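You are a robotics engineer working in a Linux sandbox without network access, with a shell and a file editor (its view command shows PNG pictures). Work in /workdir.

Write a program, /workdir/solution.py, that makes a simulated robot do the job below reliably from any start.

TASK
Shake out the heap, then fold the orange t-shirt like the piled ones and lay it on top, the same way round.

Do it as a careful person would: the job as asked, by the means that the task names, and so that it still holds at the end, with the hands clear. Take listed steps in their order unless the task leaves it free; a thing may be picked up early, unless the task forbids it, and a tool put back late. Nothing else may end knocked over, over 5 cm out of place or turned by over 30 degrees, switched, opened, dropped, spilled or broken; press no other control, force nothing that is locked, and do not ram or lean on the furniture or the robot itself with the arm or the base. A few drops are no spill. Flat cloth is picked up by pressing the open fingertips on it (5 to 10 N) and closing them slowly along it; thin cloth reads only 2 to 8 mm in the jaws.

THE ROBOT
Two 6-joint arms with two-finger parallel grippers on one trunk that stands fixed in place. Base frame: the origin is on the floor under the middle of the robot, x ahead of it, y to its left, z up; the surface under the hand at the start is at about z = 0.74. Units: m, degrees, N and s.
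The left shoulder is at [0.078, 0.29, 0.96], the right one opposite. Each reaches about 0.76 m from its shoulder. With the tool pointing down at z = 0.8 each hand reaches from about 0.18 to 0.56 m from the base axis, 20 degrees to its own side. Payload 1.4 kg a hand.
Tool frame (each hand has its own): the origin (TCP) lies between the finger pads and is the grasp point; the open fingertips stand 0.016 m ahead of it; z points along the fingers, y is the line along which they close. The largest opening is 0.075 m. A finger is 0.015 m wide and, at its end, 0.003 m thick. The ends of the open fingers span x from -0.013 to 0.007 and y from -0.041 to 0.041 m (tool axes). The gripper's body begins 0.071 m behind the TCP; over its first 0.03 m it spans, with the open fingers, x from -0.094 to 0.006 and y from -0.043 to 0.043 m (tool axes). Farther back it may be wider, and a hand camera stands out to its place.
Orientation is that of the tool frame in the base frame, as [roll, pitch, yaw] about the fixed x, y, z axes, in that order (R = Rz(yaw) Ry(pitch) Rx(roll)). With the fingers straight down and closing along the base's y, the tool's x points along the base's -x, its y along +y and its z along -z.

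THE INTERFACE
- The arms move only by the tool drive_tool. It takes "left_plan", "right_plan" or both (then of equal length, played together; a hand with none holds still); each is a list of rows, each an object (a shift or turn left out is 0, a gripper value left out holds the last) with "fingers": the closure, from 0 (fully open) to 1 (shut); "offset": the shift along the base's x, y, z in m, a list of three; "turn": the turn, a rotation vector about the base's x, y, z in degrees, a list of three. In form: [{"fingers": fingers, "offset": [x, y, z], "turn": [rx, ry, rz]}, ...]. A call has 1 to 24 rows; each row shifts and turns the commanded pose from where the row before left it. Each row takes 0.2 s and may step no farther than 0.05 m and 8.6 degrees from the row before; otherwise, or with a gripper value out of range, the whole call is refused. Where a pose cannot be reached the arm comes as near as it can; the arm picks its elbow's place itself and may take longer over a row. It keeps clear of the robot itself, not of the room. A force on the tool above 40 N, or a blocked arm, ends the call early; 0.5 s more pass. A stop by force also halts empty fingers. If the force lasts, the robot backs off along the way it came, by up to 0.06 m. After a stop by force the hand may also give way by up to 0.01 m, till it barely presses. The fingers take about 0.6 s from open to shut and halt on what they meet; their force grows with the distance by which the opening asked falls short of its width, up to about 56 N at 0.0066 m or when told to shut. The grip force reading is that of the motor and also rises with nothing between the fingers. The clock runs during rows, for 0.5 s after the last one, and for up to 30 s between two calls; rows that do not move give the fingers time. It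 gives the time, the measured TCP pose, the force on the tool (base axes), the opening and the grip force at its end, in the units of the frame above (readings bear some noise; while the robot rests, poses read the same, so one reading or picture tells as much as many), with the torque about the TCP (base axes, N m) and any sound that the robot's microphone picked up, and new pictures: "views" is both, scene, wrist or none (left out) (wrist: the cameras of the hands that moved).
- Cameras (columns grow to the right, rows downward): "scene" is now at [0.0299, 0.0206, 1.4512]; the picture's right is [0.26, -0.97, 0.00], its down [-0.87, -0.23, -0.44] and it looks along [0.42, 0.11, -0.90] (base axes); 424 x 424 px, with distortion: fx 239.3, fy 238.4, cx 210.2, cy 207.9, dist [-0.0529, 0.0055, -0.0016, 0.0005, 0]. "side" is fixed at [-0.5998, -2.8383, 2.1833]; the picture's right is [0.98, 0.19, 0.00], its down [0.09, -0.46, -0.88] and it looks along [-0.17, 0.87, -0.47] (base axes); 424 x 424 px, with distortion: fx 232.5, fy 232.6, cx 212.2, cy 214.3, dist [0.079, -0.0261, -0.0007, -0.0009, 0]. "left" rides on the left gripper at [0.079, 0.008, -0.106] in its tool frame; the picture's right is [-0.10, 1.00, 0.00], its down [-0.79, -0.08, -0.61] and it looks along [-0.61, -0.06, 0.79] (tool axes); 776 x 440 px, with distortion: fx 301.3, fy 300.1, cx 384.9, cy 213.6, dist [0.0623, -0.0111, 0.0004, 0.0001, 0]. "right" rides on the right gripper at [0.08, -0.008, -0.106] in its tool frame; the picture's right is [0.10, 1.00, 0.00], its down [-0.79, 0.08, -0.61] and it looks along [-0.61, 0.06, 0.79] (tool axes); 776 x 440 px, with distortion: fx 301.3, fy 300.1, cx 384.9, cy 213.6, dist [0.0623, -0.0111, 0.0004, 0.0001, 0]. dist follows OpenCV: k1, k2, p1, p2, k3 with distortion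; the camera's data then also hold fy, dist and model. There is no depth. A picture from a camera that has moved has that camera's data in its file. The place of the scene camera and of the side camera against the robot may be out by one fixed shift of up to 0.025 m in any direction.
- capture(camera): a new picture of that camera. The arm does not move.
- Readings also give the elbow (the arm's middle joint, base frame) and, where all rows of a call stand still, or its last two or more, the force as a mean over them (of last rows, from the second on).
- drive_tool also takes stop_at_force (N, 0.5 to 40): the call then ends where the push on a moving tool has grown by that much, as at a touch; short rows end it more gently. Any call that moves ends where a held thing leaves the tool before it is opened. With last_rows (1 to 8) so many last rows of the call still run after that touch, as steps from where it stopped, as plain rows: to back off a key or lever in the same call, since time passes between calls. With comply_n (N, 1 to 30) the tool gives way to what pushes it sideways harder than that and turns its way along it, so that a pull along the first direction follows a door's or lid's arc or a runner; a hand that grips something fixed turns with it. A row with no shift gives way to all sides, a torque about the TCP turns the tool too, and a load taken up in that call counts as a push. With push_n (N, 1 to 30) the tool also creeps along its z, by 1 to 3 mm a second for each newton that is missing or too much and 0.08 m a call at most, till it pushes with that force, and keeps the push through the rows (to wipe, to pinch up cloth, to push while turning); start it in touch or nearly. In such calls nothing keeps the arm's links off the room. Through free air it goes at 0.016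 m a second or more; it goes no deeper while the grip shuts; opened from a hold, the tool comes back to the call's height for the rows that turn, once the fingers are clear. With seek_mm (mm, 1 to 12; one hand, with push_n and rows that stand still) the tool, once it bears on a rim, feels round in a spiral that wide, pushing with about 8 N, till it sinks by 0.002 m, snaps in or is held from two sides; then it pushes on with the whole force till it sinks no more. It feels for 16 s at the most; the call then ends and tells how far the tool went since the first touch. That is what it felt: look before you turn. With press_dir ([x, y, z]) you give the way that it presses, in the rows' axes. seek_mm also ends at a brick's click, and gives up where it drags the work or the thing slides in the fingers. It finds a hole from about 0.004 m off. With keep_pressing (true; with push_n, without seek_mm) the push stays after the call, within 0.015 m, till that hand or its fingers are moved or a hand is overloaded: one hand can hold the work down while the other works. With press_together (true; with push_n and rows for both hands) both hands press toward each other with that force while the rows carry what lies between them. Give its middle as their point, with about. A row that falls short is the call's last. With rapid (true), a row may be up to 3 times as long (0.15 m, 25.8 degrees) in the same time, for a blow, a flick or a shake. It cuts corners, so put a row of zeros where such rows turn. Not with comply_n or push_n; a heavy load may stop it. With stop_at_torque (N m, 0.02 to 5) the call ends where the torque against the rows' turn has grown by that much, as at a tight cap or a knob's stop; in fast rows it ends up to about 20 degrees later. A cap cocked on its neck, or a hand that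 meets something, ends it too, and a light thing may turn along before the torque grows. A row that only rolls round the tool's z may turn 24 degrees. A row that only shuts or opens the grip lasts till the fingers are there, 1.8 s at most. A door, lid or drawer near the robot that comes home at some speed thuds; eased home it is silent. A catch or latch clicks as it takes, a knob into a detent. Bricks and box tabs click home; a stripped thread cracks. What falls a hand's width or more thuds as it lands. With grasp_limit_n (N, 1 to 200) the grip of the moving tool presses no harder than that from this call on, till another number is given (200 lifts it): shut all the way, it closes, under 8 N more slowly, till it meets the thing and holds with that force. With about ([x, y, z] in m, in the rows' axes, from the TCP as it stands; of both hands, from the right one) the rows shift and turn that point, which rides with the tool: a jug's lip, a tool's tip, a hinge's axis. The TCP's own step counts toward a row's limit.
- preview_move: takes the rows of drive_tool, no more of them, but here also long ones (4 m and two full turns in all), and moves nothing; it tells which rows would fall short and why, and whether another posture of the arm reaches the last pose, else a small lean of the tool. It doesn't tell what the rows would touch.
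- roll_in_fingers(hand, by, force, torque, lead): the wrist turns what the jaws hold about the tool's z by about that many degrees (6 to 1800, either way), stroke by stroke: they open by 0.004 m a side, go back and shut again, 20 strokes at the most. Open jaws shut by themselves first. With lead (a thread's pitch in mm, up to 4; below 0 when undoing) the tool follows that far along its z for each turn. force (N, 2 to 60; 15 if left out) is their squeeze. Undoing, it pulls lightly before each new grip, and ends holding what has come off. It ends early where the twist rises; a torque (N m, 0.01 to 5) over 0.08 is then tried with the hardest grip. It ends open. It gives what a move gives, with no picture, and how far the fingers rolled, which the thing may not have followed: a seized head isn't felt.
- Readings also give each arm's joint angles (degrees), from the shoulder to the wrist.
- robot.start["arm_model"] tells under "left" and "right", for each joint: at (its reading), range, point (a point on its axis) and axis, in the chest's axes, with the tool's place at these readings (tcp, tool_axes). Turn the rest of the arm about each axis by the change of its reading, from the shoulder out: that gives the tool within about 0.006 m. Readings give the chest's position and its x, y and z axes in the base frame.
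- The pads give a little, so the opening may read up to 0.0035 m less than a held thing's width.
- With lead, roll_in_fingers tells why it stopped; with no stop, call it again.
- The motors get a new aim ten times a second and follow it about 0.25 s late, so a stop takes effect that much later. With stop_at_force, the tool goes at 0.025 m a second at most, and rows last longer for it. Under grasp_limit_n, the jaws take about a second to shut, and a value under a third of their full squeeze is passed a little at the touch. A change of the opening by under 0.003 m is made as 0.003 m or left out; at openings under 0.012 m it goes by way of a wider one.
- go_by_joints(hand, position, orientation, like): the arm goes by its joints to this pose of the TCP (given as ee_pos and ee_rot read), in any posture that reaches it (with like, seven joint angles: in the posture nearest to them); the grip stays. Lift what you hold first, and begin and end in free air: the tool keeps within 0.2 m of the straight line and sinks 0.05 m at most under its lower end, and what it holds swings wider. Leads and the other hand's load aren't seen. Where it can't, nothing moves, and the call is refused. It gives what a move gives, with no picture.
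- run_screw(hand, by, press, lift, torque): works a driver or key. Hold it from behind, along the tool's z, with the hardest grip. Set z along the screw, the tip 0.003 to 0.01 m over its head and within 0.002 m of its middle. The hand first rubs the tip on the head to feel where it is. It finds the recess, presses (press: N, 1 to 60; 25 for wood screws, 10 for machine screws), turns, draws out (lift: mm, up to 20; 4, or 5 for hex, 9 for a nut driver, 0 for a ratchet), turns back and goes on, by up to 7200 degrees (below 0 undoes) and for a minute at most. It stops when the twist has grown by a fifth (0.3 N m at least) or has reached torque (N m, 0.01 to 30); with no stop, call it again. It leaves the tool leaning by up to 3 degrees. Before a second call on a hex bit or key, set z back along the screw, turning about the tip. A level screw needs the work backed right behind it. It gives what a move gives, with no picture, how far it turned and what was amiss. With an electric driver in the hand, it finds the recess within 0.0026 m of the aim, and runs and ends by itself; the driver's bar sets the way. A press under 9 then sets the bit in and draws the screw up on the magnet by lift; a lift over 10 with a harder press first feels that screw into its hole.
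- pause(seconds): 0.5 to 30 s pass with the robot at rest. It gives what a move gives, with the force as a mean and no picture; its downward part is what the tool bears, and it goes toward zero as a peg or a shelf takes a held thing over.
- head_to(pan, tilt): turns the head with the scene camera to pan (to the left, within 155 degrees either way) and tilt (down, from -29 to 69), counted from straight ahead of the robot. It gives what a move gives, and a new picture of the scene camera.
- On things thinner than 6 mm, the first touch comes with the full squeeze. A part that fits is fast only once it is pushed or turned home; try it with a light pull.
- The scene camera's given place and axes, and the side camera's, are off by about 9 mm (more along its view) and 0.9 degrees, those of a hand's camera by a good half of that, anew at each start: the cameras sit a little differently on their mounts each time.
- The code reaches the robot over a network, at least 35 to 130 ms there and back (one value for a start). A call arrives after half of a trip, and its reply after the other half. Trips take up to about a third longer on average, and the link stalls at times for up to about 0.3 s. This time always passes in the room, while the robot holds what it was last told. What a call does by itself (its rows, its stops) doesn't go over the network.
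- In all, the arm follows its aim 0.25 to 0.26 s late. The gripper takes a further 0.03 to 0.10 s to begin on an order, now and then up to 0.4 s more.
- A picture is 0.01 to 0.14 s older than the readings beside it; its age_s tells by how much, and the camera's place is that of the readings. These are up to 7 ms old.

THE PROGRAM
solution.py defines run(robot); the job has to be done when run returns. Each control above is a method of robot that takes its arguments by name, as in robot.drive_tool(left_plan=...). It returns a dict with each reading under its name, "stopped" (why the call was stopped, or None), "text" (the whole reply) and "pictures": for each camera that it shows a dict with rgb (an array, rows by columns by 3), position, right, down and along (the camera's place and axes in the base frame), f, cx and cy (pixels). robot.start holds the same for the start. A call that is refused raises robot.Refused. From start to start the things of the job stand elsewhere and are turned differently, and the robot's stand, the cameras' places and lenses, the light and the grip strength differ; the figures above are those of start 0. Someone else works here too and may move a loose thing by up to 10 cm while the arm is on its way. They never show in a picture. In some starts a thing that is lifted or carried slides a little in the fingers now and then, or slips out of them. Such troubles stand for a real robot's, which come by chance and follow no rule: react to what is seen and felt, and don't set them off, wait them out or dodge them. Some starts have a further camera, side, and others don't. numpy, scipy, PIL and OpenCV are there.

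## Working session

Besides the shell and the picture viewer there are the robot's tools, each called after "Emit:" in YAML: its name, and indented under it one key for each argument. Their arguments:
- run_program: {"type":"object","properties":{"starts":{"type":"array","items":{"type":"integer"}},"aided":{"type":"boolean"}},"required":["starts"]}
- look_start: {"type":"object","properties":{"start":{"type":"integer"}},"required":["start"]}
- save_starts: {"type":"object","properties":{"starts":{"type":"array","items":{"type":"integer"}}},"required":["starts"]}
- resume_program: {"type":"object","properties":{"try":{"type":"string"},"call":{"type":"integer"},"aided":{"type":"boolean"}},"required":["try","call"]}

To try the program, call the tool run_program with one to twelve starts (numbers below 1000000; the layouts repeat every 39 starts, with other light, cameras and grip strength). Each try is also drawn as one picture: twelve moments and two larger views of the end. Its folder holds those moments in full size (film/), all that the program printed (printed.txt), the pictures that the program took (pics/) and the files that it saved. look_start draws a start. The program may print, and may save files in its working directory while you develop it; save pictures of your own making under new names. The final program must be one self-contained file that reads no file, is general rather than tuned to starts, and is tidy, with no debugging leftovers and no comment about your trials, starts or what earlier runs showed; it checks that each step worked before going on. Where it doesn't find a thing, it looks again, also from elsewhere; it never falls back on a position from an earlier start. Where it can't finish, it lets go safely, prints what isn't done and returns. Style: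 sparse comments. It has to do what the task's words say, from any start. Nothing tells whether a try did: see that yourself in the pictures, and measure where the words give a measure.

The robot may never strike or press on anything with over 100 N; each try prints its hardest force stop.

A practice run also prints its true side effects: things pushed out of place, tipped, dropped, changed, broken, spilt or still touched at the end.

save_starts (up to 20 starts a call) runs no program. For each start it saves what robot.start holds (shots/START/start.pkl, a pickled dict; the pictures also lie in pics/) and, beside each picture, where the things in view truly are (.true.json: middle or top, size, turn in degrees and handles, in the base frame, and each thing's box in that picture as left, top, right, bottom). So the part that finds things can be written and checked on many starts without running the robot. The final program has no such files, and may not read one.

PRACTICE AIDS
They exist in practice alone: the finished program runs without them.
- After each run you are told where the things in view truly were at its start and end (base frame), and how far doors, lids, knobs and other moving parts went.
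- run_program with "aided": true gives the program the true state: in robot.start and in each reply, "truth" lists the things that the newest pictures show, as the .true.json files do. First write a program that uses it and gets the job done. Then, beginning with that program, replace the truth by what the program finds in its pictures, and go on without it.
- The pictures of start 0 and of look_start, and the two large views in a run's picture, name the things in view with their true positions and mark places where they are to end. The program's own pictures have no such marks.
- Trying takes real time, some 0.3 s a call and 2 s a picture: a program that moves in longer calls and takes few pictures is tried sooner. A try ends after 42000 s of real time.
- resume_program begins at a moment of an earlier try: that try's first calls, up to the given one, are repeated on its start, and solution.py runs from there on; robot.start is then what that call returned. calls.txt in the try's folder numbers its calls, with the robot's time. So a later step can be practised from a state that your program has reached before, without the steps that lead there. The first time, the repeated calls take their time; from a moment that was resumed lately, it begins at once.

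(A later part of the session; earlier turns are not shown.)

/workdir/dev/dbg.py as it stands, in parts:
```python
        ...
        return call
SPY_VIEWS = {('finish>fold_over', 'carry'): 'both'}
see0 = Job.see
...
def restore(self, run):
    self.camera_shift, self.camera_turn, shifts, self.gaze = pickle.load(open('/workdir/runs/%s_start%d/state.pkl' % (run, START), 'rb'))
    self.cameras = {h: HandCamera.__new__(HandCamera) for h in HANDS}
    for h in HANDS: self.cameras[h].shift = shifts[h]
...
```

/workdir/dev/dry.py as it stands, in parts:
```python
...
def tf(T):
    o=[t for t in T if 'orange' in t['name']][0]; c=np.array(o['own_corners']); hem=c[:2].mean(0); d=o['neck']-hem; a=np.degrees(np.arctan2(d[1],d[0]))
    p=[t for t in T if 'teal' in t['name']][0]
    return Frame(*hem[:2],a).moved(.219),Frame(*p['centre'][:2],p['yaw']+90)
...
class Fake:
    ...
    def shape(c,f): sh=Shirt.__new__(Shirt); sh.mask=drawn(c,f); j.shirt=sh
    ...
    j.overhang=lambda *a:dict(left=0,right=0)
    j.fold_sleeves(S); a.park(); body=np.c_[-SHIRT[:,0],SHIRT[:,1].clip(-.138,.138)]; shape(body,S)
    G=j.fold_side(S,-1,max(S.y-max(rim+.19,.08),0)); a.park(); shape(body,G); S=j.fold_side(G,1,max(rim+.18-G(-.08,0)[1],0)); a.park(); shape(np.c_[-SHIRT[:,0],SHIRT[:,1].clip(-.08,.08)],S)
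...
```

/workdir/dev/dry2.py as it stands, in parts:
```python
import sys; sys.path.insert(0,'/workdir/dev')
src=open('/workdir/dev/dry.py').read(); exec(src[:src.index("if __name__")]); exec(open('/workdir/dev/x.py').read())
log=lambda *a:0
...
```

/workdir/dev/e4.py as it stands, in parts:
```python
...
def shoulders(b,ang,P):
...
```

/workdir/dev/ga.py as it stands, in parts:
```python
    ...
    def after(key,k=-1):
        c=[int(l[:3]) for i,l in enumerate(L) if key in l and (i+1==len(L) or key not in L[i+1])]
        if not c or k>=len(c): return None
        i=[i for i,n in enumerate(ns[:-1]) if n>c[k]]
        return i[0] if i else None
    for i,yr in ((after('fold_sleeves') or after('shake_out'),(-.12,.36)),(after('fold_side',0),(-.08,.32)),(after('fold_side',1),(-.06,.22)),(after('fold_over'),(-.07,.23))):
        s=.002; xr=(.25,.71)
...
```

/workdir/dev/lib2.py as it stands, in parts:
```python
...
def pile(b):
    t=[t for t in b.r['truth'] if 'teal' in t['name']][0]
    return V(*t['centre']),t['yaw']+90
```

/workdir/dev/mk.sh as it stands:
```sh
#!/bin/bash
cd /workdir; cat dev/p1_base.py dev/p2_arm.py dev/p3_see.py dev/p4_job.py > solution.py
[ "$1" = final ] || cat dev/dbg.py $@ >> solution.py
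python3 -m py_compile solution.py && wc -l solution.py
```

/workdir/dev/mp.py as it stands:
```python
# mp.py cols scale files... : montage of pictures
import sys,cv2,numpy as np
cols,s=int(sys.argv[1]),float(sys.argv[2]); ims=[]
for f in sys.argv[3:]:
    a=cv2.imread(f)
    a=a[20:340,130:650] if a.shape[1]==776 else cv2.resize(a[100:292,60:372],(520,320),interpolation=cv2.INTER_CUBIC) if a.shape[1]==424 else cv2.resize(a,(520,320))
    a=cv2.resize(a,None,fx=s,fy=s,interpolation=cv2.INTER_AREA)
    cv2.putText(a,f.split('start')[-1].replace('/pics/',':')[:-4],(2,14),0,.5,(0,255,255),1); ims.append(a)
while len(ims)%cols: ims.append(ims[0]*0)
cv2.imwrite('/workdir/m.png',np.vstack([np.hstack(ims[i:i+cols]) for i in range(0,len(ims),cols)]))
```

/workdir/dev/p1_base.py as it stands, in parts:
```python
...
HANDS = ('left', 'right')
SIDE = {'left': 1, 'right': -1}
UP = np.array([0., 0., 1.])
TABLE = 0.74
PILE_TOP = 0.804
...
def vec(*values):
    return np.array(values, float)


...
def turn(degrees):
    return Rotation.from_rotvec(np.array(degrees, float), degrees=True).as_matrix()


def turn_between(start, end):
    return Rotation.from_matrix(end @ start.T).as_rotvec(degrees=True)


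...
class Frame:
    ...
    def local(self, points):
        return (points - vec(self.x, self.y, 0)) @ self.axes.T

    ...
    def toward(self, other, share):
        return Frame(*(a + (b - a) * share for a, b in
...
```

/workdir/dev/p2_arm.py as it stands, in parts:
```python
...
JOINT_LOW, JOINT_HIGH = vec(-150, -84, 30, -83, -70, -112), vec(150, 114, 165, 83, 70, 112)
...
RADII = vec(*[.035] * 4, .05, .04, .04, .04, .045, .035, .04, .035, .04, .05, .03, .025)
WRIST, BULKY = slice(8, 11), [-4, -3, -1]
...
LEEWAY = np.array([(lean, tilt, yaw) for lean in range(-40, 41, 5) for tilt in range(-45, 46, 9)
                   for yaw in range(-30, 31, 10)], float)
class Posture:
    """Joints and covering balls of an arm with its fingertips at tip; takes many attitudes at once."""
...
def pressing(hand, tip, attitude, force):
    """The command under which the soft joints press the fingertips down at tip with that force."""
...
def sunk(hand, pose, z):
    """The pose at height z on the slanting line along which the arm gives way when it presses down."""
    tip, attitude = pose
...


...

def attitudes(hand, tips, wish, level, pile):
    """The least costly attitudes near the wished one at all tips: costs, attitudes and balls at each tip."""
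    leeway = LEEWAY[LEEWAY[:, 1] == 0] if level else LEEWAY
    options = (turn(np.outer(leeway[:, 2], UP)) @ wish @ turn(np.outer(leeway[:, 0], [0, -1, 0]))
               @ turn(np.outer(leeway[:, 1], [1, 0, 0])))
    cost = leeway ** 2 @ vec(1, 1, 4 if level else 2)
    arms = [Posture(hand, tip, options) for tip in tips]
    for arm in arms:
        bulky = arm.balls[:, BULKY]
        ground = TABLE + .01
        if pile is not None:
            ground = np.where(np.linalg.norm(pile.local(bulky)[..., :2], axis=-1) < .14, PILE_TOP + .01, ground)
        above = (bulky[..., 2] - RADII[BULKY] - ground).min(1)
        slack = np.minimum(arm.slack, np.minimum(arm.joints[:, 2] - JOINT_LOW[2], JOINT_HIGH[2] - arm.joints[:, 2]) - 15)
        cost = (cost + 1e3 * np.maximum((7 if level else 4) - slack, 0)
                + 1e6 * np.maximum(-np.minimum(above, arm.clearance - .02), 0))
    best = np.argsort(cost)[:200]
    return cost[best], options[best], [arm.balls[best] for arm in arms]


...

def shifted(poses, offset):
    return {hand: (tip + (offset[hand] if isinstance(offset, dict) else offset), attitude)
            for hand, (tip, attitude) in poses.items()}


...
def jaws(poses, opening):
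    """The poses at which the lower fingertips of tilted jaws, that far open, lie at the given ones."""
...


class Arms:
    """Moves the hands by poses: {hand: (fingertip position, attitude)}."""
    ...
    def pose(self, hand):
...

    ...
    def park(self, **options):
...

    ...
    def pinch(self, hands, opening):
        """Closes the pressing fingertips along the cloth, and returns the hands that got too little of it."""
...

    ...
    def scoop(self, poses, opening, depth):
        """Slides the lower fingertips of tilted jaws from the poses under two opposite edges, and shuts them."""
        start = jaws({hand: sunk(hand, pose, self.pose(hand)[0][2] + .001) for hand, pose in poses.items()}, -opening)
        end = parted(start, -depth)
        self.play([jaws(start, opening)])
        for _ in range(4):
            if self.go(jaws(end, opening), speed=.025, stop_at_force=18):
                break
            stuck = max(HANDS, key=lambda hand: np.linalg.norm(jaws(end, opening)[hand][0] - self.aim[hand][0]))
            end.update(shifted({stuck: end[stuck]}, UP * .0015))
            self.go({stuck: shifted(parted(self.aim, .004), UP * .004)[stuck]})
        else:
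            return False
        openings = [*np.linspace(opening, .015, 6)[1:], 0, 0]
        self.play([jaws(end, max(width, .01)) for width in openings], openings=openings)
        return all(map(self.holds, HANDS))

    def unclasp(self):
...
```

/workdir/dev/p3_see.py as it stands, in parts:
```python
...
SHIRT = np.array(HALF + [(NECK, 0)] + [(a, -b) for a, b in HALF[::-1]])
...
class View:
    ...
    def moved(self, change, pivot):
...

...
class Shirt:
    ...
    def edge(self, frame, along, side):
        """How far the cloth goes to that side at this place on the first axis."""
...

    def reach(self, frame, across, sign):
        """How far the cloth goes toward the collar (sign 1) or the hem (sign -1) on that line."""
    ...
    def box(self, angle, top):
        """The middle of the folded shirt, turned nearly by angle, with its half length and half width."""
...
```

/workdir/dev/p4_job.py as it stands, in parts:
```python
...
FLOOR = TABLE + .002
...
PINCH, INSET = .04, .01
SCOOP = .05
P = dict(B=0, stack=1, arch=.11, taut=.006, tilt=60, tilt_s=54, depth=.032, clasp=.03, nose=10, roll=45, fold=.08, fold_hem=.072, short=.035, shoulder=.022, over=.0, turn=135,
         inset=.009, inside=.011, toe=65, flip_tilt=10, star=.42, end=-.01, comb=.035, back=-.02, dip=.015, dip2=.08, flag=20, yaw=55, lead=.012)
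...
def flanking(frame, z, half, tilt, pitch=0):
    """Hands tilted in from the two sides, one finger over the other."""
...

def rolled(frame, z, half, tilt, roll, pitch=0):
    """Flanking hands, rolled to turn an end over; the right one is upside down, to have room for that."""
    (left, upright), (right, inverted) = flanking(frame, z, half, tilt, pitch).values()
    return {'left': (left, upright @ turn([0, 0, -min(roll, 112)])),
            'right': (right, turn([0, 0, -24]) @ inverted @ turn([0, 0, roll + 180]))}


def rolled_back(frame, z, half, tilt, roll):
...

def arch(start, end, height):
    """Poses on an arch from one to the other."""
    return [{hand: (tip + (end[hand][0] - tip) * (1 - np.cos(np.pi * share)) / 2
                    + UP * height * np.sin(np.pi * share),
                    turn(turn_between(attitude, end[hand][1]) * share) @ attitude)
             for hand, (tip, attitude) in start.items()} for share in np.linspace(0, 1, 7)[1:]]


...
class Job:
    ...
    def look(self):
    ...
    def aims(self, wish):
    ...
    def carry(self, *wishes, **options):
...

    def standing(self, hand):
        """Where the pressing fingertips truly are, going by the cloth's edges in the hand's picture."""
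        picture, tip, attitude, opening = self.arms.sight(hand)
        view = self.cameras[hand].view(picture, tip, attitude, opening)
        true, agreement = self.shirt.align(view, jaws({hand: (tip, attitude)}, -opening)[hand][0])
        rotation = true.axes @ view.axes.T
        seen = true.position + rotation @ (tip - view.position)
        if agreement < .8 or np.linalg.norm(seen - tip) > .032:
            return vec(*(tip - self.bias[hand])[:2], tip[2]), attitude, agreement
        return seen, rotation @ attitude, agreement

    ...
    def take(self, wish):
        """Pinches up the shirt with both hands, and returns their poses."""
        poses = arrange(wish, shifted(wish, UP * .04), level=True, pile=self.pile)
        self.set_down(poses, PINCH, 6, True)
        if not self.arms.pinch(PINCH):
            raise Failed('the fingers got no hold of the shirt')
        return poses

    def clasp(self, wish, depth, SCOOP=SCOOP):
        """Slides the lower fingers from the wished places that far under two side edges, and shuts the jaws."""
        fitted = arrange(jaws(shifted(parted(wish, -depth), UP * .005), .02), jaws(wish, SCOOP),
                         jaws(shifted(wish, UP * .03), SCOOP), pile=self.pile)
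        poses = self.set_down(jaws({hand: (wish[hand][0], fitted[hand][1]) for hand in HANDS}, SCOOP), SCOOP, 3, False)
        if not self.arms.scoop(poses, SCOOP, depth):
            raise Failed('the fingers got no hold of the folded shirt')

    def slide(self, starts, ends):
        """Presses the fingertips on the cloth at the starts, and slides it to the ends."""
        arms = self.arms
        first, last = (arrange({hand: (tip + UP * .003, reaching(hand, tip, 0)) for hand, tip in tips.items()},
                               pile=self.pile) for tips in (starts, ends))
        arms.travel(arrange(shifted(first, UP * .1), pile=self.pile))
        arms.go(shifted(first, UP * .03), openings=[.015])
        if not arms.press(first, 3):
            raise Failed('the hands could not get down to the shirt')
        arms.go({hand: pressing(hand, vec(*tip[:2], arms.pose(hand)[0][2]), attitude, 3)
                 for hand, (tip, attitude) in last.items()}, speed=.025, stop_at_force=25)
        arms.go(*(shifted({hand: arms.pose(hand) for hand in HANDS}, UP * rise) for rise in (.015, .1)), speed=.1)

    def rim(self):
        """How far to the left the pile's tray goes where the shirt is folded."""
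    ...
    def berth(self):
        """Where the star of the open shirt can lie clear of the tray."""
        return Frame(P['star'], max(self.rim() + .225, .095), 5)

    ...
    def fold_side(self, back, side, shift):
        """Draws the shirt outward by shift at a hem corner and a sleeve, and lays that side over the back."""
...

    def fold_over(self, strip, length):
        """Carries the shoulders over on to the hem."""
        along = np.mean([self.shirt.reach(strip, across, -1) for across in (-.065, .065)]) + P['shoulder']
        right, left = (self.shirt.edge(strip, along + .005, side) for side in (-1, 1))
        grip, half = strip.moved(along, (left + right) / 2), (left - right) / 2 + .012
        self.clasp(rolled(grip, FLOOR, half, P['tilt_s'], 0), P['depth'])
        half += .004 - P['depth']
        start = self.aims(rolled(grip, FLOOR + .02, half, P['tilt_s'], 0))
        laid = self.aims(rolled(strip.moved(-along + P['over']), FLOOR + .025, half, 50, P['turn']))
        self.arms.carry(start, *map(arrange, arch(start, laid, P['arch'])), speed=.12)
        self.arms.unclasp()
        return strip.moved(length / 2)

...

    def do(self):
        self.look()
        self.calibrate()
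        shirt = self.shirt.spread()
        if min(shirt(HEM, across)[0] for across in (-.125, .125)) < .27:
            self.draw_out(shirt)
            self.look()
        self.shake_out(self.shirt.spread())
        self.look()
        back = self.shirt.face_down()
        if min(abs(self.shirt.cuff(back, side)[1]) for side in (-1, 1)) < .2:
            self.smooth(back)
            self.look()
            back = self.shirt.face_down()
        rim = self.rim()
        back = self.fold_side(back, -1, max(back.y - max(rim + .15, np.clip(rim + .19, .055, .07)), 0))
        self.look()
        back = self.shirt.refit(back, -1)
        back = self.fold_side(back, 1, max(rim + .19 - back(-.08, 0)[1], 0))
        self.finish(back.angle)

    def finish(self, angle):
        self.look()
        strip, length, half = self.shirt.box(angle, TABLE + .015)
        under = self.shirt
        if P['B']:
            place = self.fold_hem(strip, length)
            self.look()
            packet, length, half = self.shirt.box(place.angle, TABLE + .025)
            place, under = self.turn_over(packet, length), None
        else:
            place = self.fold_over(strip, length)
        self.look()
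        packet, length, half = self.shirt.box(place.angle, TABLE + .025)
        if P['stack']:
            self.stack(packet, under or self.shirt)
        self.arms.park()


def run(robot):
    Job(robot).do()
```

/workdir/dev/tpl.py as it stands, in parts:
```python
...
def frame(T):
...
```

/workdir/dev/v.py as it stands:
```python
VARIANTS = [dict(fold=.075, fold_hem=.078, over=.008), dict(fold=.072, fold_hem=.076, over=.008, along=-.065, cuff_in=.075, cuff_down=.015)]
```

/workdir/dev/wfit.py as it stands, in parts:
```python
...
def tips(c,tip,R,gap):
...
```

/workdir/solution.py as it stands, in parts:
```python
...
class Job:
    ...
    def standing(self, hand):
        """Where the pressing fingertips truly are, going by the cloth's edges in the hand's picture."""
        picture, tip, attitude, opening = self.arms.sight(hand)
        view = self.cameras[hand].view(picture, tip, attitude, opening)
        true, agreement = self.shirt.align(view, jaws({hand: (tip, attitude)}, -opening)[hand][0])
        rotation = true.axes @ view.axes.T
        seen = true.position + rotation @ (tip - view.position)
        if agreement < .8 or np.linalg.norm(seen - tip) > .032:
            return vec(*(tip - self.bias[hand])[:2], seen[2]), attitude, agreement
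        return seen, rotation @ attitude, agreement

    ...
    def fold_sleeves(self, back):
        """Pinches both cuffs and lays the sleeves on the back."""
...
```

```bash
cd /workdir; python3 - <<'E'
import re
s=open('dev/p4_job.py').read()
# helpers
a=s.index('def rolled(frame'); b=s.index('def arch(')
s=s[:a]+'''def rolled(frame, z, half, tilt, roll, pitch=0):
    """Flanking hands that have turned an end up and over toward the robot."""
    return {hand: (tip, attitude @ turn([0, 0, SIDE[hand] * roll]))
            for hand, (tip, attitude) in flanking(frame, z, half, tilt, pitch).items()}


'''+s[b:]
a=s.index('    def fold_over(self'); b=s.index('    def do(self)')
s=s[:a]+'''    def clasp_end(self, frame, along, depth, opening):
        """Clasps both side edges at that place, and returns the middle of the hold and half its width."""
        right, left = (self.shirt.edge(frame, along - .005, side) for side in (-1, 1))
        grip, half = frame.moved(along, (left + right) / 2), (left - right) / 2 + .012
        self.clasp(flanking(grip, FLOOR, half, P['tilt']), depth, opening)
        return grip, half + .004 - depth

    def fold_hem(self, strip, length):
        """Carries the hem over on to the shoulders."""
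        along = min(self.shirt.reach(strip, across, 1) for across in (-.055, .055)) - .022
        grip, half = self.clasp_end(strip, along, P['depth'], SCOOP)
        start = self.aims(flanking(grip, FLOOR + .02, half, P['tilt']))
        laid = self.aims(rolled(strip.moved(-length + P['hem']), FLOOR + .04, half, 50, 112, P['hem_pitch']))
        self.arms.carry(start, *map(arrange, arch(start, laid, P['arch'])), speed=.12)
        self.arms.unclasp()
        return strip.moved(-length / 2)

    def stack(self, packet, length):
        """Lifts the folded shirt by its fold, and lays it on the pile front up, the collar first."""
        grip, half = self.clasp_end(packet, length - P['fold_grip'], P['fold_depth'], .06)
        hang = 2 * length - P['fold_grip']
        self.carry(*(rolled(grip.moved(-back), z, half, 60, roll, pitch) for back, z, roll, pitch in (
            (0, FLOOR + .025, 0, 0), (.015, FLOOR + .08, 15, 20), (.06, FLOOR + .15, 35, 35),
            (.08, PILE_TOP + hang + .03, 45, 45))), speed=.12)
        end = self.pile.moved(P['rest'] - length + P['fold_grip'])
        over = end.moved(P['over'])
        self.carry(*(rolled(grip.moved(-.08).toward(over, share), PILE_TOP + hang + .03, half, 60, 45 + P['swing'] * share, 45)
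                     for share in (.25, .5, .75, 1)), speed=.15)
        self.carry(*(rolled(end.moved(along), PILE_TOP + height, half, 55, roll, 45) for along, height, roll in (
            (P['over'], hang - P['sink'], 45 + P['swing']), (P['over'] * .55, (hang - P['sink']) * .62, 95), (.015, .045, 105), (0, P['last'], 110))), speed=.08)
        self.arms.unclasp()

'''+s[b:]
a=s.index('    def finish(self'); b=s.index('def run(robot)')
s=s[:a]+'''    def finish(self, angle):
        self.look()
        strip, length, half = self.shirt.box(angle, TABLE + .015)
        self.finish2(self.fold_hem(strip, length).angle)

    def finish2(self, angle):
        self.look()
        packet, length, half = self.shirt.box(angle, TABLE + .025)
        self.stack(packet, length)
        self.arms.park()


'''+s[b:]
s=s.replace("P = dict(B=0, stack=1, arch=.11, taut=.006, tilt=60, tilt_s=54, depth=.032, clasp=.03, nose=10, roll=45, fold=.08, fold_hem=.072, short=.035, shoulder=.022, over=.0, turn=135,",
"P = dict(arch=.08, taut=.006, tilt=60, depth=.034, roll=45, fold=.08, fold_hem=.072, short=.035, hem=.042, hem_pitch=15,\n         fold_grip=.025, fold_depth=.04, rest=0, over=.12, swing=35, sink=.025, last=.028, preload=2,")
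s=s.replace("def clasp(self, wish, depth, SCOOP=SCOOP):","def clasp(self, wish, depth, opening):")
a=s.index('    def clasp(self'); b=s.index('    def slide(')
s=s[:a]+s[a:b].replace('SCOOP','opening')+s[b:]
s=s.replace("if not self.arms.pinch(PINCH):","if self.arms.pinch(HANDS, PINCH) and not all(map(self.arms.holds, HANDS)):")
s=s.replace("return vec(*(tip - self.bias[hand])[:2], tip[2]), attitude, agreement","return vec(*(tip - self.bias[hand])[:2], seen[2]), attitude, agreement")
s=s.replace("max(self.rim() + .225, .095)","max(self.rim() + .235, .095)")
open('dev/p4_job.py','w').write(s)
s=open('dev/p2_arm.py').read()
s=s.replace("start = jaws({hand: sunk(hand, pose, self.pose(hand)[0][2] + .001) for hand, pose in poses.items()}, -opening)",
"start = jaws({hand: pressing(hand, *sunk(hand, pose, self.pose(hand)[0][2]), P['preload'])\n                      for hand, pose in poses.items()}, -opening)")
open('dev/p2_arm.py','w').write(s)
s=open('dev/dry.py').read()
a=s.index("    j.fold_sleeves(S)")
s=s[:a]+'''    G=j.fold_side(S,-1,max(S.y-max(rim+.15,np.clip(rim+.19,.055,.07)),0)); a.park(); shape(SHIRT*(-1,1),G); S=j.fold_side(G,1,max(rim+.19-G(-.08,0)[1],0)); a.park(); shape(np.c_[-SHIRT[:,0],SHIRT[:,1].clip(-.08,.08)],S)
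    S=j.fold_hem(S.moved(.039),.17); a.park()
    c0=Job.carry; ang=[]
    def cc(s,*w,**k):
        for x in w:
            A=s.aims(x); ang.append('%d/%d'%tuple(np.degrees(np.arctan2(-(j.pile.axes[0]@A[h][1][:,1])*-SIDE[h],A[h][1][2,1]*-SIDE[h]))%360 for h in HANDS))
        c0(s,*w,**k)
    Job.carry=cc; j.stack(S,.089); Job.carry=c0; a.park()
    print(n,'t %.0f'%(r.r['time']),r.stats,*ang[-5:])
'''
open('dev/dry.py','w').write(s)
s=open('dev/dbg.py').read()
s=s.replace("SPY_VIEWS = {('finish>fold_over', 'carry'): 'both'}","SPY_VIEWS = {('finish', 'stack>carry'): 'scene'}")
open('dev/dbg.py','w').write(s)
s=open('dev/ga.py').read()
s=s.replace("after('fold_sleeves') or ","").replace("after('fold_over')","after('fold_hem')")
open('dev/ga.py','w').write(s)
E
echo "VARIANTS = [dict()]" > dev/v.py; time python3 dev/dry.py 0 1 3 5 8 11 12 14 17
```

```text
0 t 151 {} 131/134 133/134 144/147 147/120 151/113
1 t 152 {'stack:949>carry': {'slackr': -54}, 'stack:951>unclasp': {'slackr': -66}} 126/157 126/148 139/160 149/165 151/170
3 t 166 {'stack:949>carry': {'slackr': -5}, 'stack:951>unclasp': {'slackr': -4}} 126/134 126/127 139/114 136/102 154/106
5 t 166 {} 134/132 137/126 139/123 147/112 151/106
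8 t 153 {'fold_side:890>take': {'gap': 22}} 126/126 126/126 139/132 147/114 151/108
11 t 166 {} 127/142 129/135 142/156 147/156 155/131
12 t 170 {} 126/126 126/126 139/127 147/107 151/105
14 t 153 {'stack:949>carry': {'slackr': -58}, 'stack:951>unclasp': {'slackr': -64}} 126/158 126/158 139/151 148/165 160/161
17 t 168 {'stack:949>carry': {'slackr': -63}, 'stack:951>unclasp': {'slackr': -8}} 126/157 126/148 139/132 134/155 177/156
real	1m16.043s
user	1m7.398s
sys	0m8.787s
```

```bash
cd /workdir; cat > dev/x.py <<'E'
exec(open('/workdir/dev/dry.py').read().split("if __name__")[0])
np.set_printoptions(linewidth=200,suppress=True)
for n in (1,3,5,14,17,12):
    r=Fake(n); S,pile=tf(r.truth)
    print(n,pile.x,pile.y,round(pile.angle))
    for along,h,roll,pitch,tilt in ((.055,.13,80,45,55),(-.065,.03,105,45,55),(-.065,.03,105,45,40),(-.065,.03,90,70,45),(-.065,.03,110,20,40),(-.065,.03,70,80,50)):
        w=rolled(pile.moved(along),PILE_TOP+h,.052,tilt,roll,pitch)
        print('  ',(along,h,roll,pitch,tilt),*[(Posture(k,*w[k]).joints.round().astype(int),round(float(Posture(k,*w[k]).clearance)*1e3)) for k in HANDS])
E
python3 dev/x.py
```

```text
1 0.431 -0.394 27
   (0.055, 0.13, 80, 45, 55) (array([-65,  78,  14,  25,  26,  28]), 200) (array([-33,  77,  14, 141,  50, 171]), 269)
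   (-0.065, 0.03, 105, 45, 55) (array([-77,  90,  14,  17,  37,  46]), 44) (array([-48,  71,  52, 117,  37, 134]), 124)
   (-0.065, 0.03, 105, 45, 40) (array([-78,  86,  14,  38,  44,  34]), 60) (array([-49,  53,  80,  90,  43, 145]), 110)
   (-0.065, 0.03, 90, 70, 45) (array([-80,  94,  14,   9,  58,  52]), 1) (array([-53,  69,  68, 110,  51, 122]), 107)
   (-0.065, 0.03, 110, 20, 40) (array([-74,  82,  14,  45,  22,  25]), 85) (array([-42,  50,  73,  92,  29, 165]), 135)
   (-0.065, 0.03, 70, 80, 50) (array([-80,  97,  14,  -9,  56,  53]), -15) (array([-52,  78,  55, 127,  50, 125]), 108)
3 0.327 -0.293 -3
   (0.055, 0.13, 80, 45, 55) (array([-60,  37,  90, -13,  -6,  43]), 157) (array([ -37,   11,  118,   68,   65, -150]), 147)
   (-0.065, 0.03, 105, 45, 55) (array([-76,  43, 113, -42,   8,  62]), -25) (array([-62,  25, 143,  62,  50, 147]), -26)
   (-0.065, 0.03, 105, 45, 40) (array([-79,  44, 101, -18,  22,  57]), -22) (array([-60,   3, 158,  43,  54, 168]), -22)
   (-0.065, 0.03, 90, 70, 45) (array([-82,  52, 109, -55,  31,  67]), -27) (array([-72,  35, 152,  53,  61, 132]), -40)
   (-0.065, 0.03, 110, 20, 40) (array([-73,  42,  90,   4,   1,  48]), 19) (array([ -45,   -2,  148,   52,   41, -166]), 14)
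   (-0.065, 0.03, 70, 80, 50) (array([-81,  55, 112, -70,  27,  59]), -27) (array([-71,  46, 144,  67,  61, 129]), -40)
5 0.394 -0.364 -22
   (0.055, 0.13, 80, 45, 55) (array([-53,  78,  14,  26, -29,  55]), 231) (array([ -43,   11,  118,   38,   65, -117]), 175)
   (-0.065, 0.03, 105, 45, 55) (array([-61,  54,  88, -26, -22,  76]), 75) (array([ -57,   16,  148,   34,   65, -175]), 14)
   (-0.065, 0.03, 105, 45, 40) (array([-66,  54,  82, -12,  -5,  75]), 62) (array([ -48,   -6,  166,    0,   55, -138]), 22)
   (-0.065, 0.03, 90, 70, 45) (array([-67,  59,  94, -49,  -2,  76]), 33) (array([ -57,   21,  174,  -44,   74, -136]), 1)
   (-0.065, 0.03, 110, 20, 40) (array([-62,  62,  51,  26, -19,  70]), 90) (array([ -42,   -1,  145,   33,   44, -136]), 51)
   (-0.065, 0.03, 70, 80, 50) (array([-65,  62,  95, -60,  -7,  63]), 29) (array([ -61,   25,  165,  -18,   84, -144]), -15)
14 0.372 -0.405 26
   (0.055, 0.13, 80, 45, 55) (array([-70,  78,  14,  27,  30,  26]), 149) (array([-38,  66,  35, 133,  46, 167]), 217)
   (-0.065, 0.03, 105, 45, 55) (array([-83,  90,  14,  19,  40,  44]), -8) (array([-55,  63,  69, 110,  32, 130]), 63)
   (-0.065, 0.03, 105, 45, 40) (array([-83,  86,  14,  42,  46,  30]), 1) (array([-57,  48,  90,  89,  38, 138]), 49)
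   (-0.065, 0.03, 90, 70, 45) (array([-85,  93,  14,  13,  61,  48]), -2) (array([-61,  64,  80, 107,  44, 119]), 45)
   (-0.065, 0.03, 110, 20, 40) (array([-79,  82,  14,  47,  25,  21]), 30) (array([-49,  43,  87,  88,  25, 159]), 78)
   (-0.065, 0.03, 70, 80, 50) (array([-85,  97,  14,  -8,  60,  51]), -15) (array([-60,  72,  70, 120,  43, 124]), 47)
17 0.324 -0.377 18
   (0.055, 0.13, 80, 45, 55) (array([-72,  54,  59,   3,  24,  29]), 121) (array([-42,  42,  78, 111,  49, 170]), 170)
   (-0.065, 0.03, 105, 45, 55) (array([-85,  69,  57,  -6,  36,  47]), -27) (array([-62,  49,  99,  94,  32, 131]), -5)
   (-0.065, 0.03, 105, 45, 40) (array([-86,  86,  14,  38,  43,  35]), -31) (array([-65,  35, 115,  77,  38, 138]), -15)
   (-0.065, 0.03, 90, 70, 45) (array([-89,  94,  14,   9,  57,  53]), -38) (array([-70,  53, 106,  92,  44, 118]), -28)
   (-0.065, 0.03, 110, 20, 40) (array([-81,  81,  14,  46,  21,  26]), -6) (array([-55,  28, 111,  77,  26, 161]), 27)
   (-0.065, 0.03, 70, 80, 50) (array([-89,  83,  45, -26,  56,  53]), -37) (array([-69,  60,  99, 103,  42, 124]), -21)
12 0.368 -0.177 -10
   (0.055, 0.13, 80, 45, 55) (array([-45,  26, 107, -16, -26,  53]), 196) (array([-10, -10, 144,   1,  55, -81]), 171)
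   (-0.065, 0.03, 105, 45, 55) (array([-58,  31, 140, -56, -14,  72]), 22) (array([ -11,   -4,  185,  -44,   56, -107]), -5)
   (-0.065, 0.03, 105, 45, 40) (array([-65,  27, 133, -38,   4,  69]), 15) (array([ 13, -32, 187, -29,  23, -88]), -3)
   (-0.065, 0.03, 90, 70, 45) (array([-67,  42, 141, -79,  10,  73]), 4) (array([  10,  130,  182, -206,   26,  -82]), -7)
   (-0.065, 0.03, 110, 20, 40) (array([-58,  25, 119,  -5, -14,  64]), 49) (array([  4, -24, 165,   9,  34, -94]), 33)
   (-0.065, 0.03, 70, 80, 50) (array([-65,  49, 142, -94,   4,  62]), -20) (array([  -3,  122,  177, -200,   43,  -68]), -17)
```

```bash
cd /workdir; python3 - <<'E'
s=open('dev/p2_arm.py').read()
a=s.index('def attitudes('); b=s.index('def shifted(')
s=s[:a]+'''def attitudes(hand, tips, wish, level, pile, before):
    """The least costly attitudes near the wished one at all tips: costs, attitudes and balls at each tip."""
    leeway = LEEWAY[LEEWAY[:, 1] == 0] if level else LEEWAY
    options = wish @ turn(np.outer(leeway[:, 0], [0, -1, 0])) @ turn(np.outer(leeway[:, 1], [1, 0, 0]))
    cost = leeway ** 2 @ vec(1, 1, 4 if level else 2)
    if before:
        options = options @ turn(np.outer(leeway[:, 2], [0, 0, 2]))
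        rolls = Posture(hand, tips[0], options).joints[:, 5] - Posture(hand, *before[hand]).joints[5]
        cost = cost + 1e3 * np.maximum(np.abs(rolls) - 80, 0) + P['steady'] * turn_between(before[hand][1], options) ** 2 @ np.ones(3)
    else:
        options = turn(np.outer(leeway[:, 2], UP)) @ options
    arms = [Posture(hand, tip, options) for tip in tips]
    for arm in arms:
        bulky = arm.balls[:, BULKY]
        ground = TABLE + .01
        if pile is not None:
            ground = np.where(np.linalg.norm(pile.local(bulky)[..., :2], axis=-1) < .14, PILE_TOP + .01, ground)
        above = (bulky[..., 2] - RADII[BULKY] - ground).min(1)
        slack = np.minimum(arm.slack, np.minimum(arm.joints[:, 2] - JOINT_LOW[2], JOINT_HIGH[2] - arm.joints[:, 2]) - 15)
        cost = (cost + 1e3 * np.maximum((7 if level else 4) - slack, 0)
                + 1e6 * np.maximum(-np.minimum(above, arm.clearance - .02), 0))
    best = np.argsort(cost)[:200]
    return cost[best], options[best], [arm.balls[best] for arm in arms]


def arrange(wish, *others, level=False, pile=None, before=None):
    """Keeps the fingertips where wished and turns the hands so that the arms get there, and to the other poses.

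    Given the poses before, the hands may also roll less than wished.
    """
    options = [attitudes(hand, [poses[hand][0] for poses in (wish, *others)], wish[hand][1], level, pile, before)
               for hand in wish]
    total = options[0][0]
    if len(wish) == 2:
        apart = np.min(list(map(gaps, options[0][2], options[1][2])), 0)
        total = total[:, None] + options[1][0] + 2e5 * np.maximum(.036 - apart, 0)
    picks = np.unravel_index(total.argmin(), total.shape)
    return {hand: (wish[hand][0], option[1][i]) for hand, option, i in zip(wish, options, picks)}


'''+s[b:]
open('dev/p2_arm.py','w').write(s)
s=open('dev/p4_job.py').read()
s=s.replace('''    def standing(self, hand):''','''    def roll(self, *wishes, **options):
        ways = [self.arms.aim]
        for wish in wishes:
            ways.append(arrange(shifted(wish, self.bias), pile=self.pile, before=ways[-1]))
        self.arms.carry(*ways[1:], **options)

    def standing(self, hand):''')
a=s.index('    def stack(self'); b=s.index('    def do(self)')
s=s[:a]+s[a:b].replace('self.carry','self.roll')+s[b:]
s=s.replace("preload=2,","preload=2, steady=.2,")
open('dev/p4_job.py','w').write(s)
s=open('dev/dry.py').read()
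a=s.index("    c0=Job.carry")
s=s[:a]+'''    c0=Arms.carry; ang=[]
    def cc(s,*w,**k):
        for A in w:
            t=[]
            for h in HANDS:
                y=j.pile.axes@A[h][1][:,1]*-SIDE[h]; z=j.pile.axes@A[h][1][:,2]; th=np.degrees(np.arctan2(-y[0],y[2]))%360
                t.append('%d,%d,%d'%(th,np.degrees(np.arcsin(-y[1]*SIDE[h])),np.degrees(np.arcsin(SIDE[h]*0+(j.pile.axes@A[h][1][:,0])[1]*SIDE[h]))))
            ang.append('/'.join(t))
        c0(s,*w,**k)
    Arms.carry=cc; j.stack(S,.089); Arms.carry=c0; a.park()
    print(n,'t %.0f'%(r.r['time']),r.stats,*ang[-4:])
'''
open('dev/dry.py','w').write(s)
E
time python3 dev/dry.py 0 1 3 5 11 12 14 17
```

```text
0 t 151 {} 151,16,21/117,25,35 144,4,34/136,18,53 147,-8,33/125,25,48 151,-11,32/126,21,57
1 t 151 {} 126,5,19/105,40,38 139,-2,19/99,46,33 147,-8,13/107,44,44 151,-11,13/107,40,48
3 t 165 {} 126,5,34/111,19,38 139,-2,34/111,26,38 130,2,34/94,24,41 124,-17,31/95,19,50
5 t 166 {} 137,20,34/132,12,39 139,-2,34/124,11,42 147,-8,33/107,9,49 151,-11,32/106,2,56
11 t 165 {} 148,10,13/119,26,40 142,5,24/120,33,36 147,-8,28/135,30,47 151,-11,27/143,28,51
12 t 170 {} 126,5,34/126,5,34 139,-2,34/117,-2,27 147,-8,33/100,-5,44 151,-11,32/103,-15,38
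14 t 150 {} 126,5,24/117,45,38 139,-2,24/116,54,31 127,-3,16/101,43,45 112,0,17/101,40,49
17 t 166 {} 126,5,34/105,40,38 139,-2,34/110,51,30 134,-32,23/107,44,44 127,-36,10/107,40,48
real	1m0.043s
user	0m53.396s
sys	0m6.822s
```

```bash
cd /workdir; sed -n '60,66p' runs/043_start40/calls.txt | cut -c1-120; cat > dev/x.py <<'E'
def do(self):
    restore(self, '043'); self.finish2(8)
Job.do = do
E
sed -i "s/SPY_VIEWS = .*/SPY_VIEWS = {('finish', 'stack>roll'): 'both'}/" dev/dbg.py; dev/mk.sh dev/v.py dev/x.py
```

```text
60 164.3 s drive_tool
61 165.9 s drive_tool
62 167.8 s drive_tool
63 173.1 s drive_tool
64 173.2 s capture
65 179.2 s drive_tool
66 180.4 s drive_tool
1109 solution.py
```

Emit:
resume_program:
  try: "043_start40"
  call: 63
  aided: true

```text
start 40: the program ran to its end; ended at 222 s after 21 calls; force stops 0; side effects: none; picture: runs/045_start40/film.png
truly, at the start (base frame, m): orange baby t-shirt middle [0.498, 0.038, 0.742], its own corners (two of the hem, then the upper outer ends) [[0.31, 0.165, 0.742], [0.321, -0.104, 0.744], [0.594, -0.167, 0.743], [0.576, 0.251, 0.743]], the middle of its top edge [0.658, 0.045, 0.742], 100% lying open; folded teal t-shirt middle [0.431, -0.394, 0.794], turned -63.0 degrees; folded blue t-shirt middle [0.433, -0.39, 0.774], turned -63.0 degrees; folded cream t-shirt middle [0.432, -0.393, 0.754], turned -64.0 degrees; clothes tray middle [0.432, -0.393, 0.746], turned -63.0 degrees
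truly, at the end (base frame, m): orange baby t-shirt middle [0.425, -0.394, 0.82], its own corners (two of the hem, then the upper outer ends) [[0.434, -0.318, 0.808], [0.455, -0.473, 0.789], [0.461, -0.395, 0.805], [0.431, -0.357, 0.807]], the middle of its top edge [0.508, -0.352, 0.806], 33% lying open; folded teal t-shirt middle [0.431, -0.394, 0.794], turned -63.0 degrees; folded blue t-shirt middle [0.433, -0.39, 0.774], turned -63.0 degrees; folded cream t-shirt middle [0.432, -0.393, 0.754], turned -64.0 degrees; clothes tray middle [0.432, -0.393, 0.746], turned -63.0 degrees
!! 7 finish2>stack>clasp_end>clasp>scoop ["stopped in row 8 (left hand): the force on the tool changed by as much as was asked; the commanded pose now lies on the row's line, as far along as the tool g
END c [-5.  3.] top 0.851 neck [88.  2.]
```

```bash
cd /workdir; cut -c1-220 runs/045_start40/log.txt | grep -v "^      T"; ls runs/045_start40/pics; python3 dev/mp.py 3 .75 $(ls runs/045_start40/pics/*_scene.png | tail -5) $(ls runs/045_start40/pics/*_left.png | tail -3)  $(ls runs/045_start40/pics/*_right.png | tail -4)
```

```text
001 finish2>look>park>travel     t=174/1 | l [0.25  0.52  0.961] e[0 0 1] F[-3 -4 -3] g0.0300 | r [ 0.2   -0.581  0.98 ] e[ 0 -1  0] F[-1  2 -1] g0.0300
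002 finish2>look                 t=0/1
    see: pile (0.441 -0.406 26.5) area 0.0312 box (0.380 0.038 8.1) 0.184 x 0.167 | pile err [  3. -16.] -0.5
       wish {'left': [0.433, 0.124], 'right': [0.454, -0.03]}
003 finish2>stack>clasp_end>clasp>set_down>set_down>travel t=178/5 | l [0.429 0.152 0.879] e[-1  3  1] F[-2  0  0] g0.0300 | r [ 0.456 -0.057  0.882] e[-1 -2  4] F[-7 -1  0] g0.0300
004 finish2>stack>clasp_end>clasp>set_down>set_down t=179/6 | l [0.434 0.127 0.805] e[1 4 7] F[1 1 2] g0.0599 | r [ 0.456 -0.03   0.805] e[2 0 7] F[ 1 -1  2] g0.0599
005 finish2>stack>clasp_end>clasp>set_down>set_down>press t=182/14 | l [0.435 0.126 0.773] e[ 5 -1 18] F[-2  0  6] g0.0596 | r [ 0.453 -0.032  0.763] e[ 2  3 10] F[-2 -1  4] g0.0599
       stand left off [  0.   0. -10.] rot(tool) [0. 0. 0.] slope -49.3 agree 0.69 at [0.435 0.126] cpu 0.1
       stand right off [0. 0. 3.] rot(tool) [0. 0. 0.] slope 48.8 agree 0.65 at [ 0.453 -0.032] cpu 0.1
006 finish2>stack>clasp_end>clasp>scoop t=183/15 | l [0.435 0.125 0.774] e[2 0 9] F[-3  0  3] g0.0599 | r [ 0.453 -0.032  0.763] e[ 2  2 10] F[2 0 2] g0.0599
007 finish2>stack>clasp_end>clasp>scoop t=186/36 | l [0.443 0.11  0.775] e[ 6 25 13] F[0 0 0] g0.0599 | r [ 0.458 -0.012  0.764] e[ 11 -17   8] F[ 0  0 -1] g0.0599
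   !! ["stopped in row 8 (left hand): the force on the tool changed by as much as was asked; the commanded pose now lies on the row's line, as far along as the tool got"]
008 finish2>stack>clasp_end>clasp>scoop t=186/46 | l [0.443 0.112 0.775] e[ 0 -2 -4] F[ 2 -1 -2] g0.0599
009 finish2>stack>clasp_end>clasp>scoop t=188/68 | l [0.442 0.086 0.776] e[ 5  1 12] F[-1  0  4] g0.0599 | r [ 0.456 -0.005  0.763] e[ 10 -10   8] F[-1 -4  4] g0.0599
010 finish2>stack>clasp_end>clasp>scoop t=190/97 | l [0.438 0.092 0.756] e[ 3 -6 13] F[-3 -3  4] g0.0081 | r [ 0.449 -0.002  0.746] e[ 1  6 12] F[-2  2  3] g0.0030
011 finish2>stack>roll>carry     t=194/166 | l [0.35  0.083 1.001] e[-7 -9  1] F[ 0 -4 -2] g0.0078 | r [ 0.364 -0.014  0.986] e[-8  7 -1] F[ 3  4 -1] g0.0030
012 finish2>stack>roll>carry     t=199/244 | l [ 0.464 -0.335  1.012] e[ 0 -3 12] F[-6 10  0] g0.0074 | r [ 0.506 -0.417  0.986] e[-9 16 -1] F[-8  9 -3] g0.0030
013 finish2>stack>roll>carry     t=203/327 | l [ 0.355 -0.389  0.858] e[-2 -4 16] F[-2  6  2] g0.0074 | r [ 0.396 -0.465  0.821] e[-11  22  -8] F[ 4 -1  0] g0.0030
014 finish2>stack>unclasp        t=204/351 | l [ 0.359 -0.386  0.854] e[-3 -1  4] F[-4  6  2] g0.0300 | r [ 0.413 -0.484  0.831] e[-4  5  0] F[-4  3  1] g0.0296
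015 finish2>stack>unclasp        t=205/379 | l [ 0.344 -0.348  0.857] e[  0   2 -12] F[ 3 -8 -2] g0.0300 | r [ 0.432 -0.523  0.838] e[-3  1  2] F[-6  3  0] g0.0296
016 finish2>stack>unclasp        t=207/400 | l [ 0.339 -0.337  0.952] e[  0   4 -19] F[ 0  2 -3] g0.0300 | r [ 0.441 -0.53   0.928] e[ 1  3 -7] F[-2  1 -2] g0.0296
017 finish2>park>travel          t=213/404 | l [0.295 0.519 0.95 ] e[ 2  2 -6] F[-1 -2 -1] g0.0300 | r [ 0.212 -0.582  0.973] e[ 2 -1 -4] F[ 2 -2 -1] g0.0296
018 finish2>park>travel          t=214/405 | l [0.252 0.524 0.956] e[ 2  4 -4] F[3 3 2] g0.0300 | r [ 0.202 -0.58   0.977] e[ 2  0 -3] F[ 0  1 -1] g0.0296
019 _run_code>closeup>travel     t=216/408 | r [ 0.402 -0.408  0.922] e[-2 -1  2] F[-7  1 -1] g0.0751
020 _run_code>closeup>travel     t=218/411 | r [ 0.449 -0.496  0.892] e[-1  1  2] F[-5  3 -1] g0.0751
021 closeup>park>travel          t=222/414 | l [0.251 0.524 0.956] e[ 1  4 -4] F[1 2 1] g0.0300 | r [ 0.202 -0.582  0.978] e[ 2 -2 -2] F[ 1 -2  2] g0.0751
090_scene.json
090_scene.png
093_left.json
093_left.png
093_right.json
093_right.png
100_left.json
100_left.png
100_right.json
100_right.png
100_scene.json
100_scene.png
101_left.json
101_left.png
101_right.json
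101_right.png
101_scene.json
101_scene.png
102_left.json
102_left.png
102_right.json
102_right.png
102_scene.json
102_scene.png
109_right.json
109_right.png
110_right.json
110_right.png
111_scene.json
111_scene.png
```

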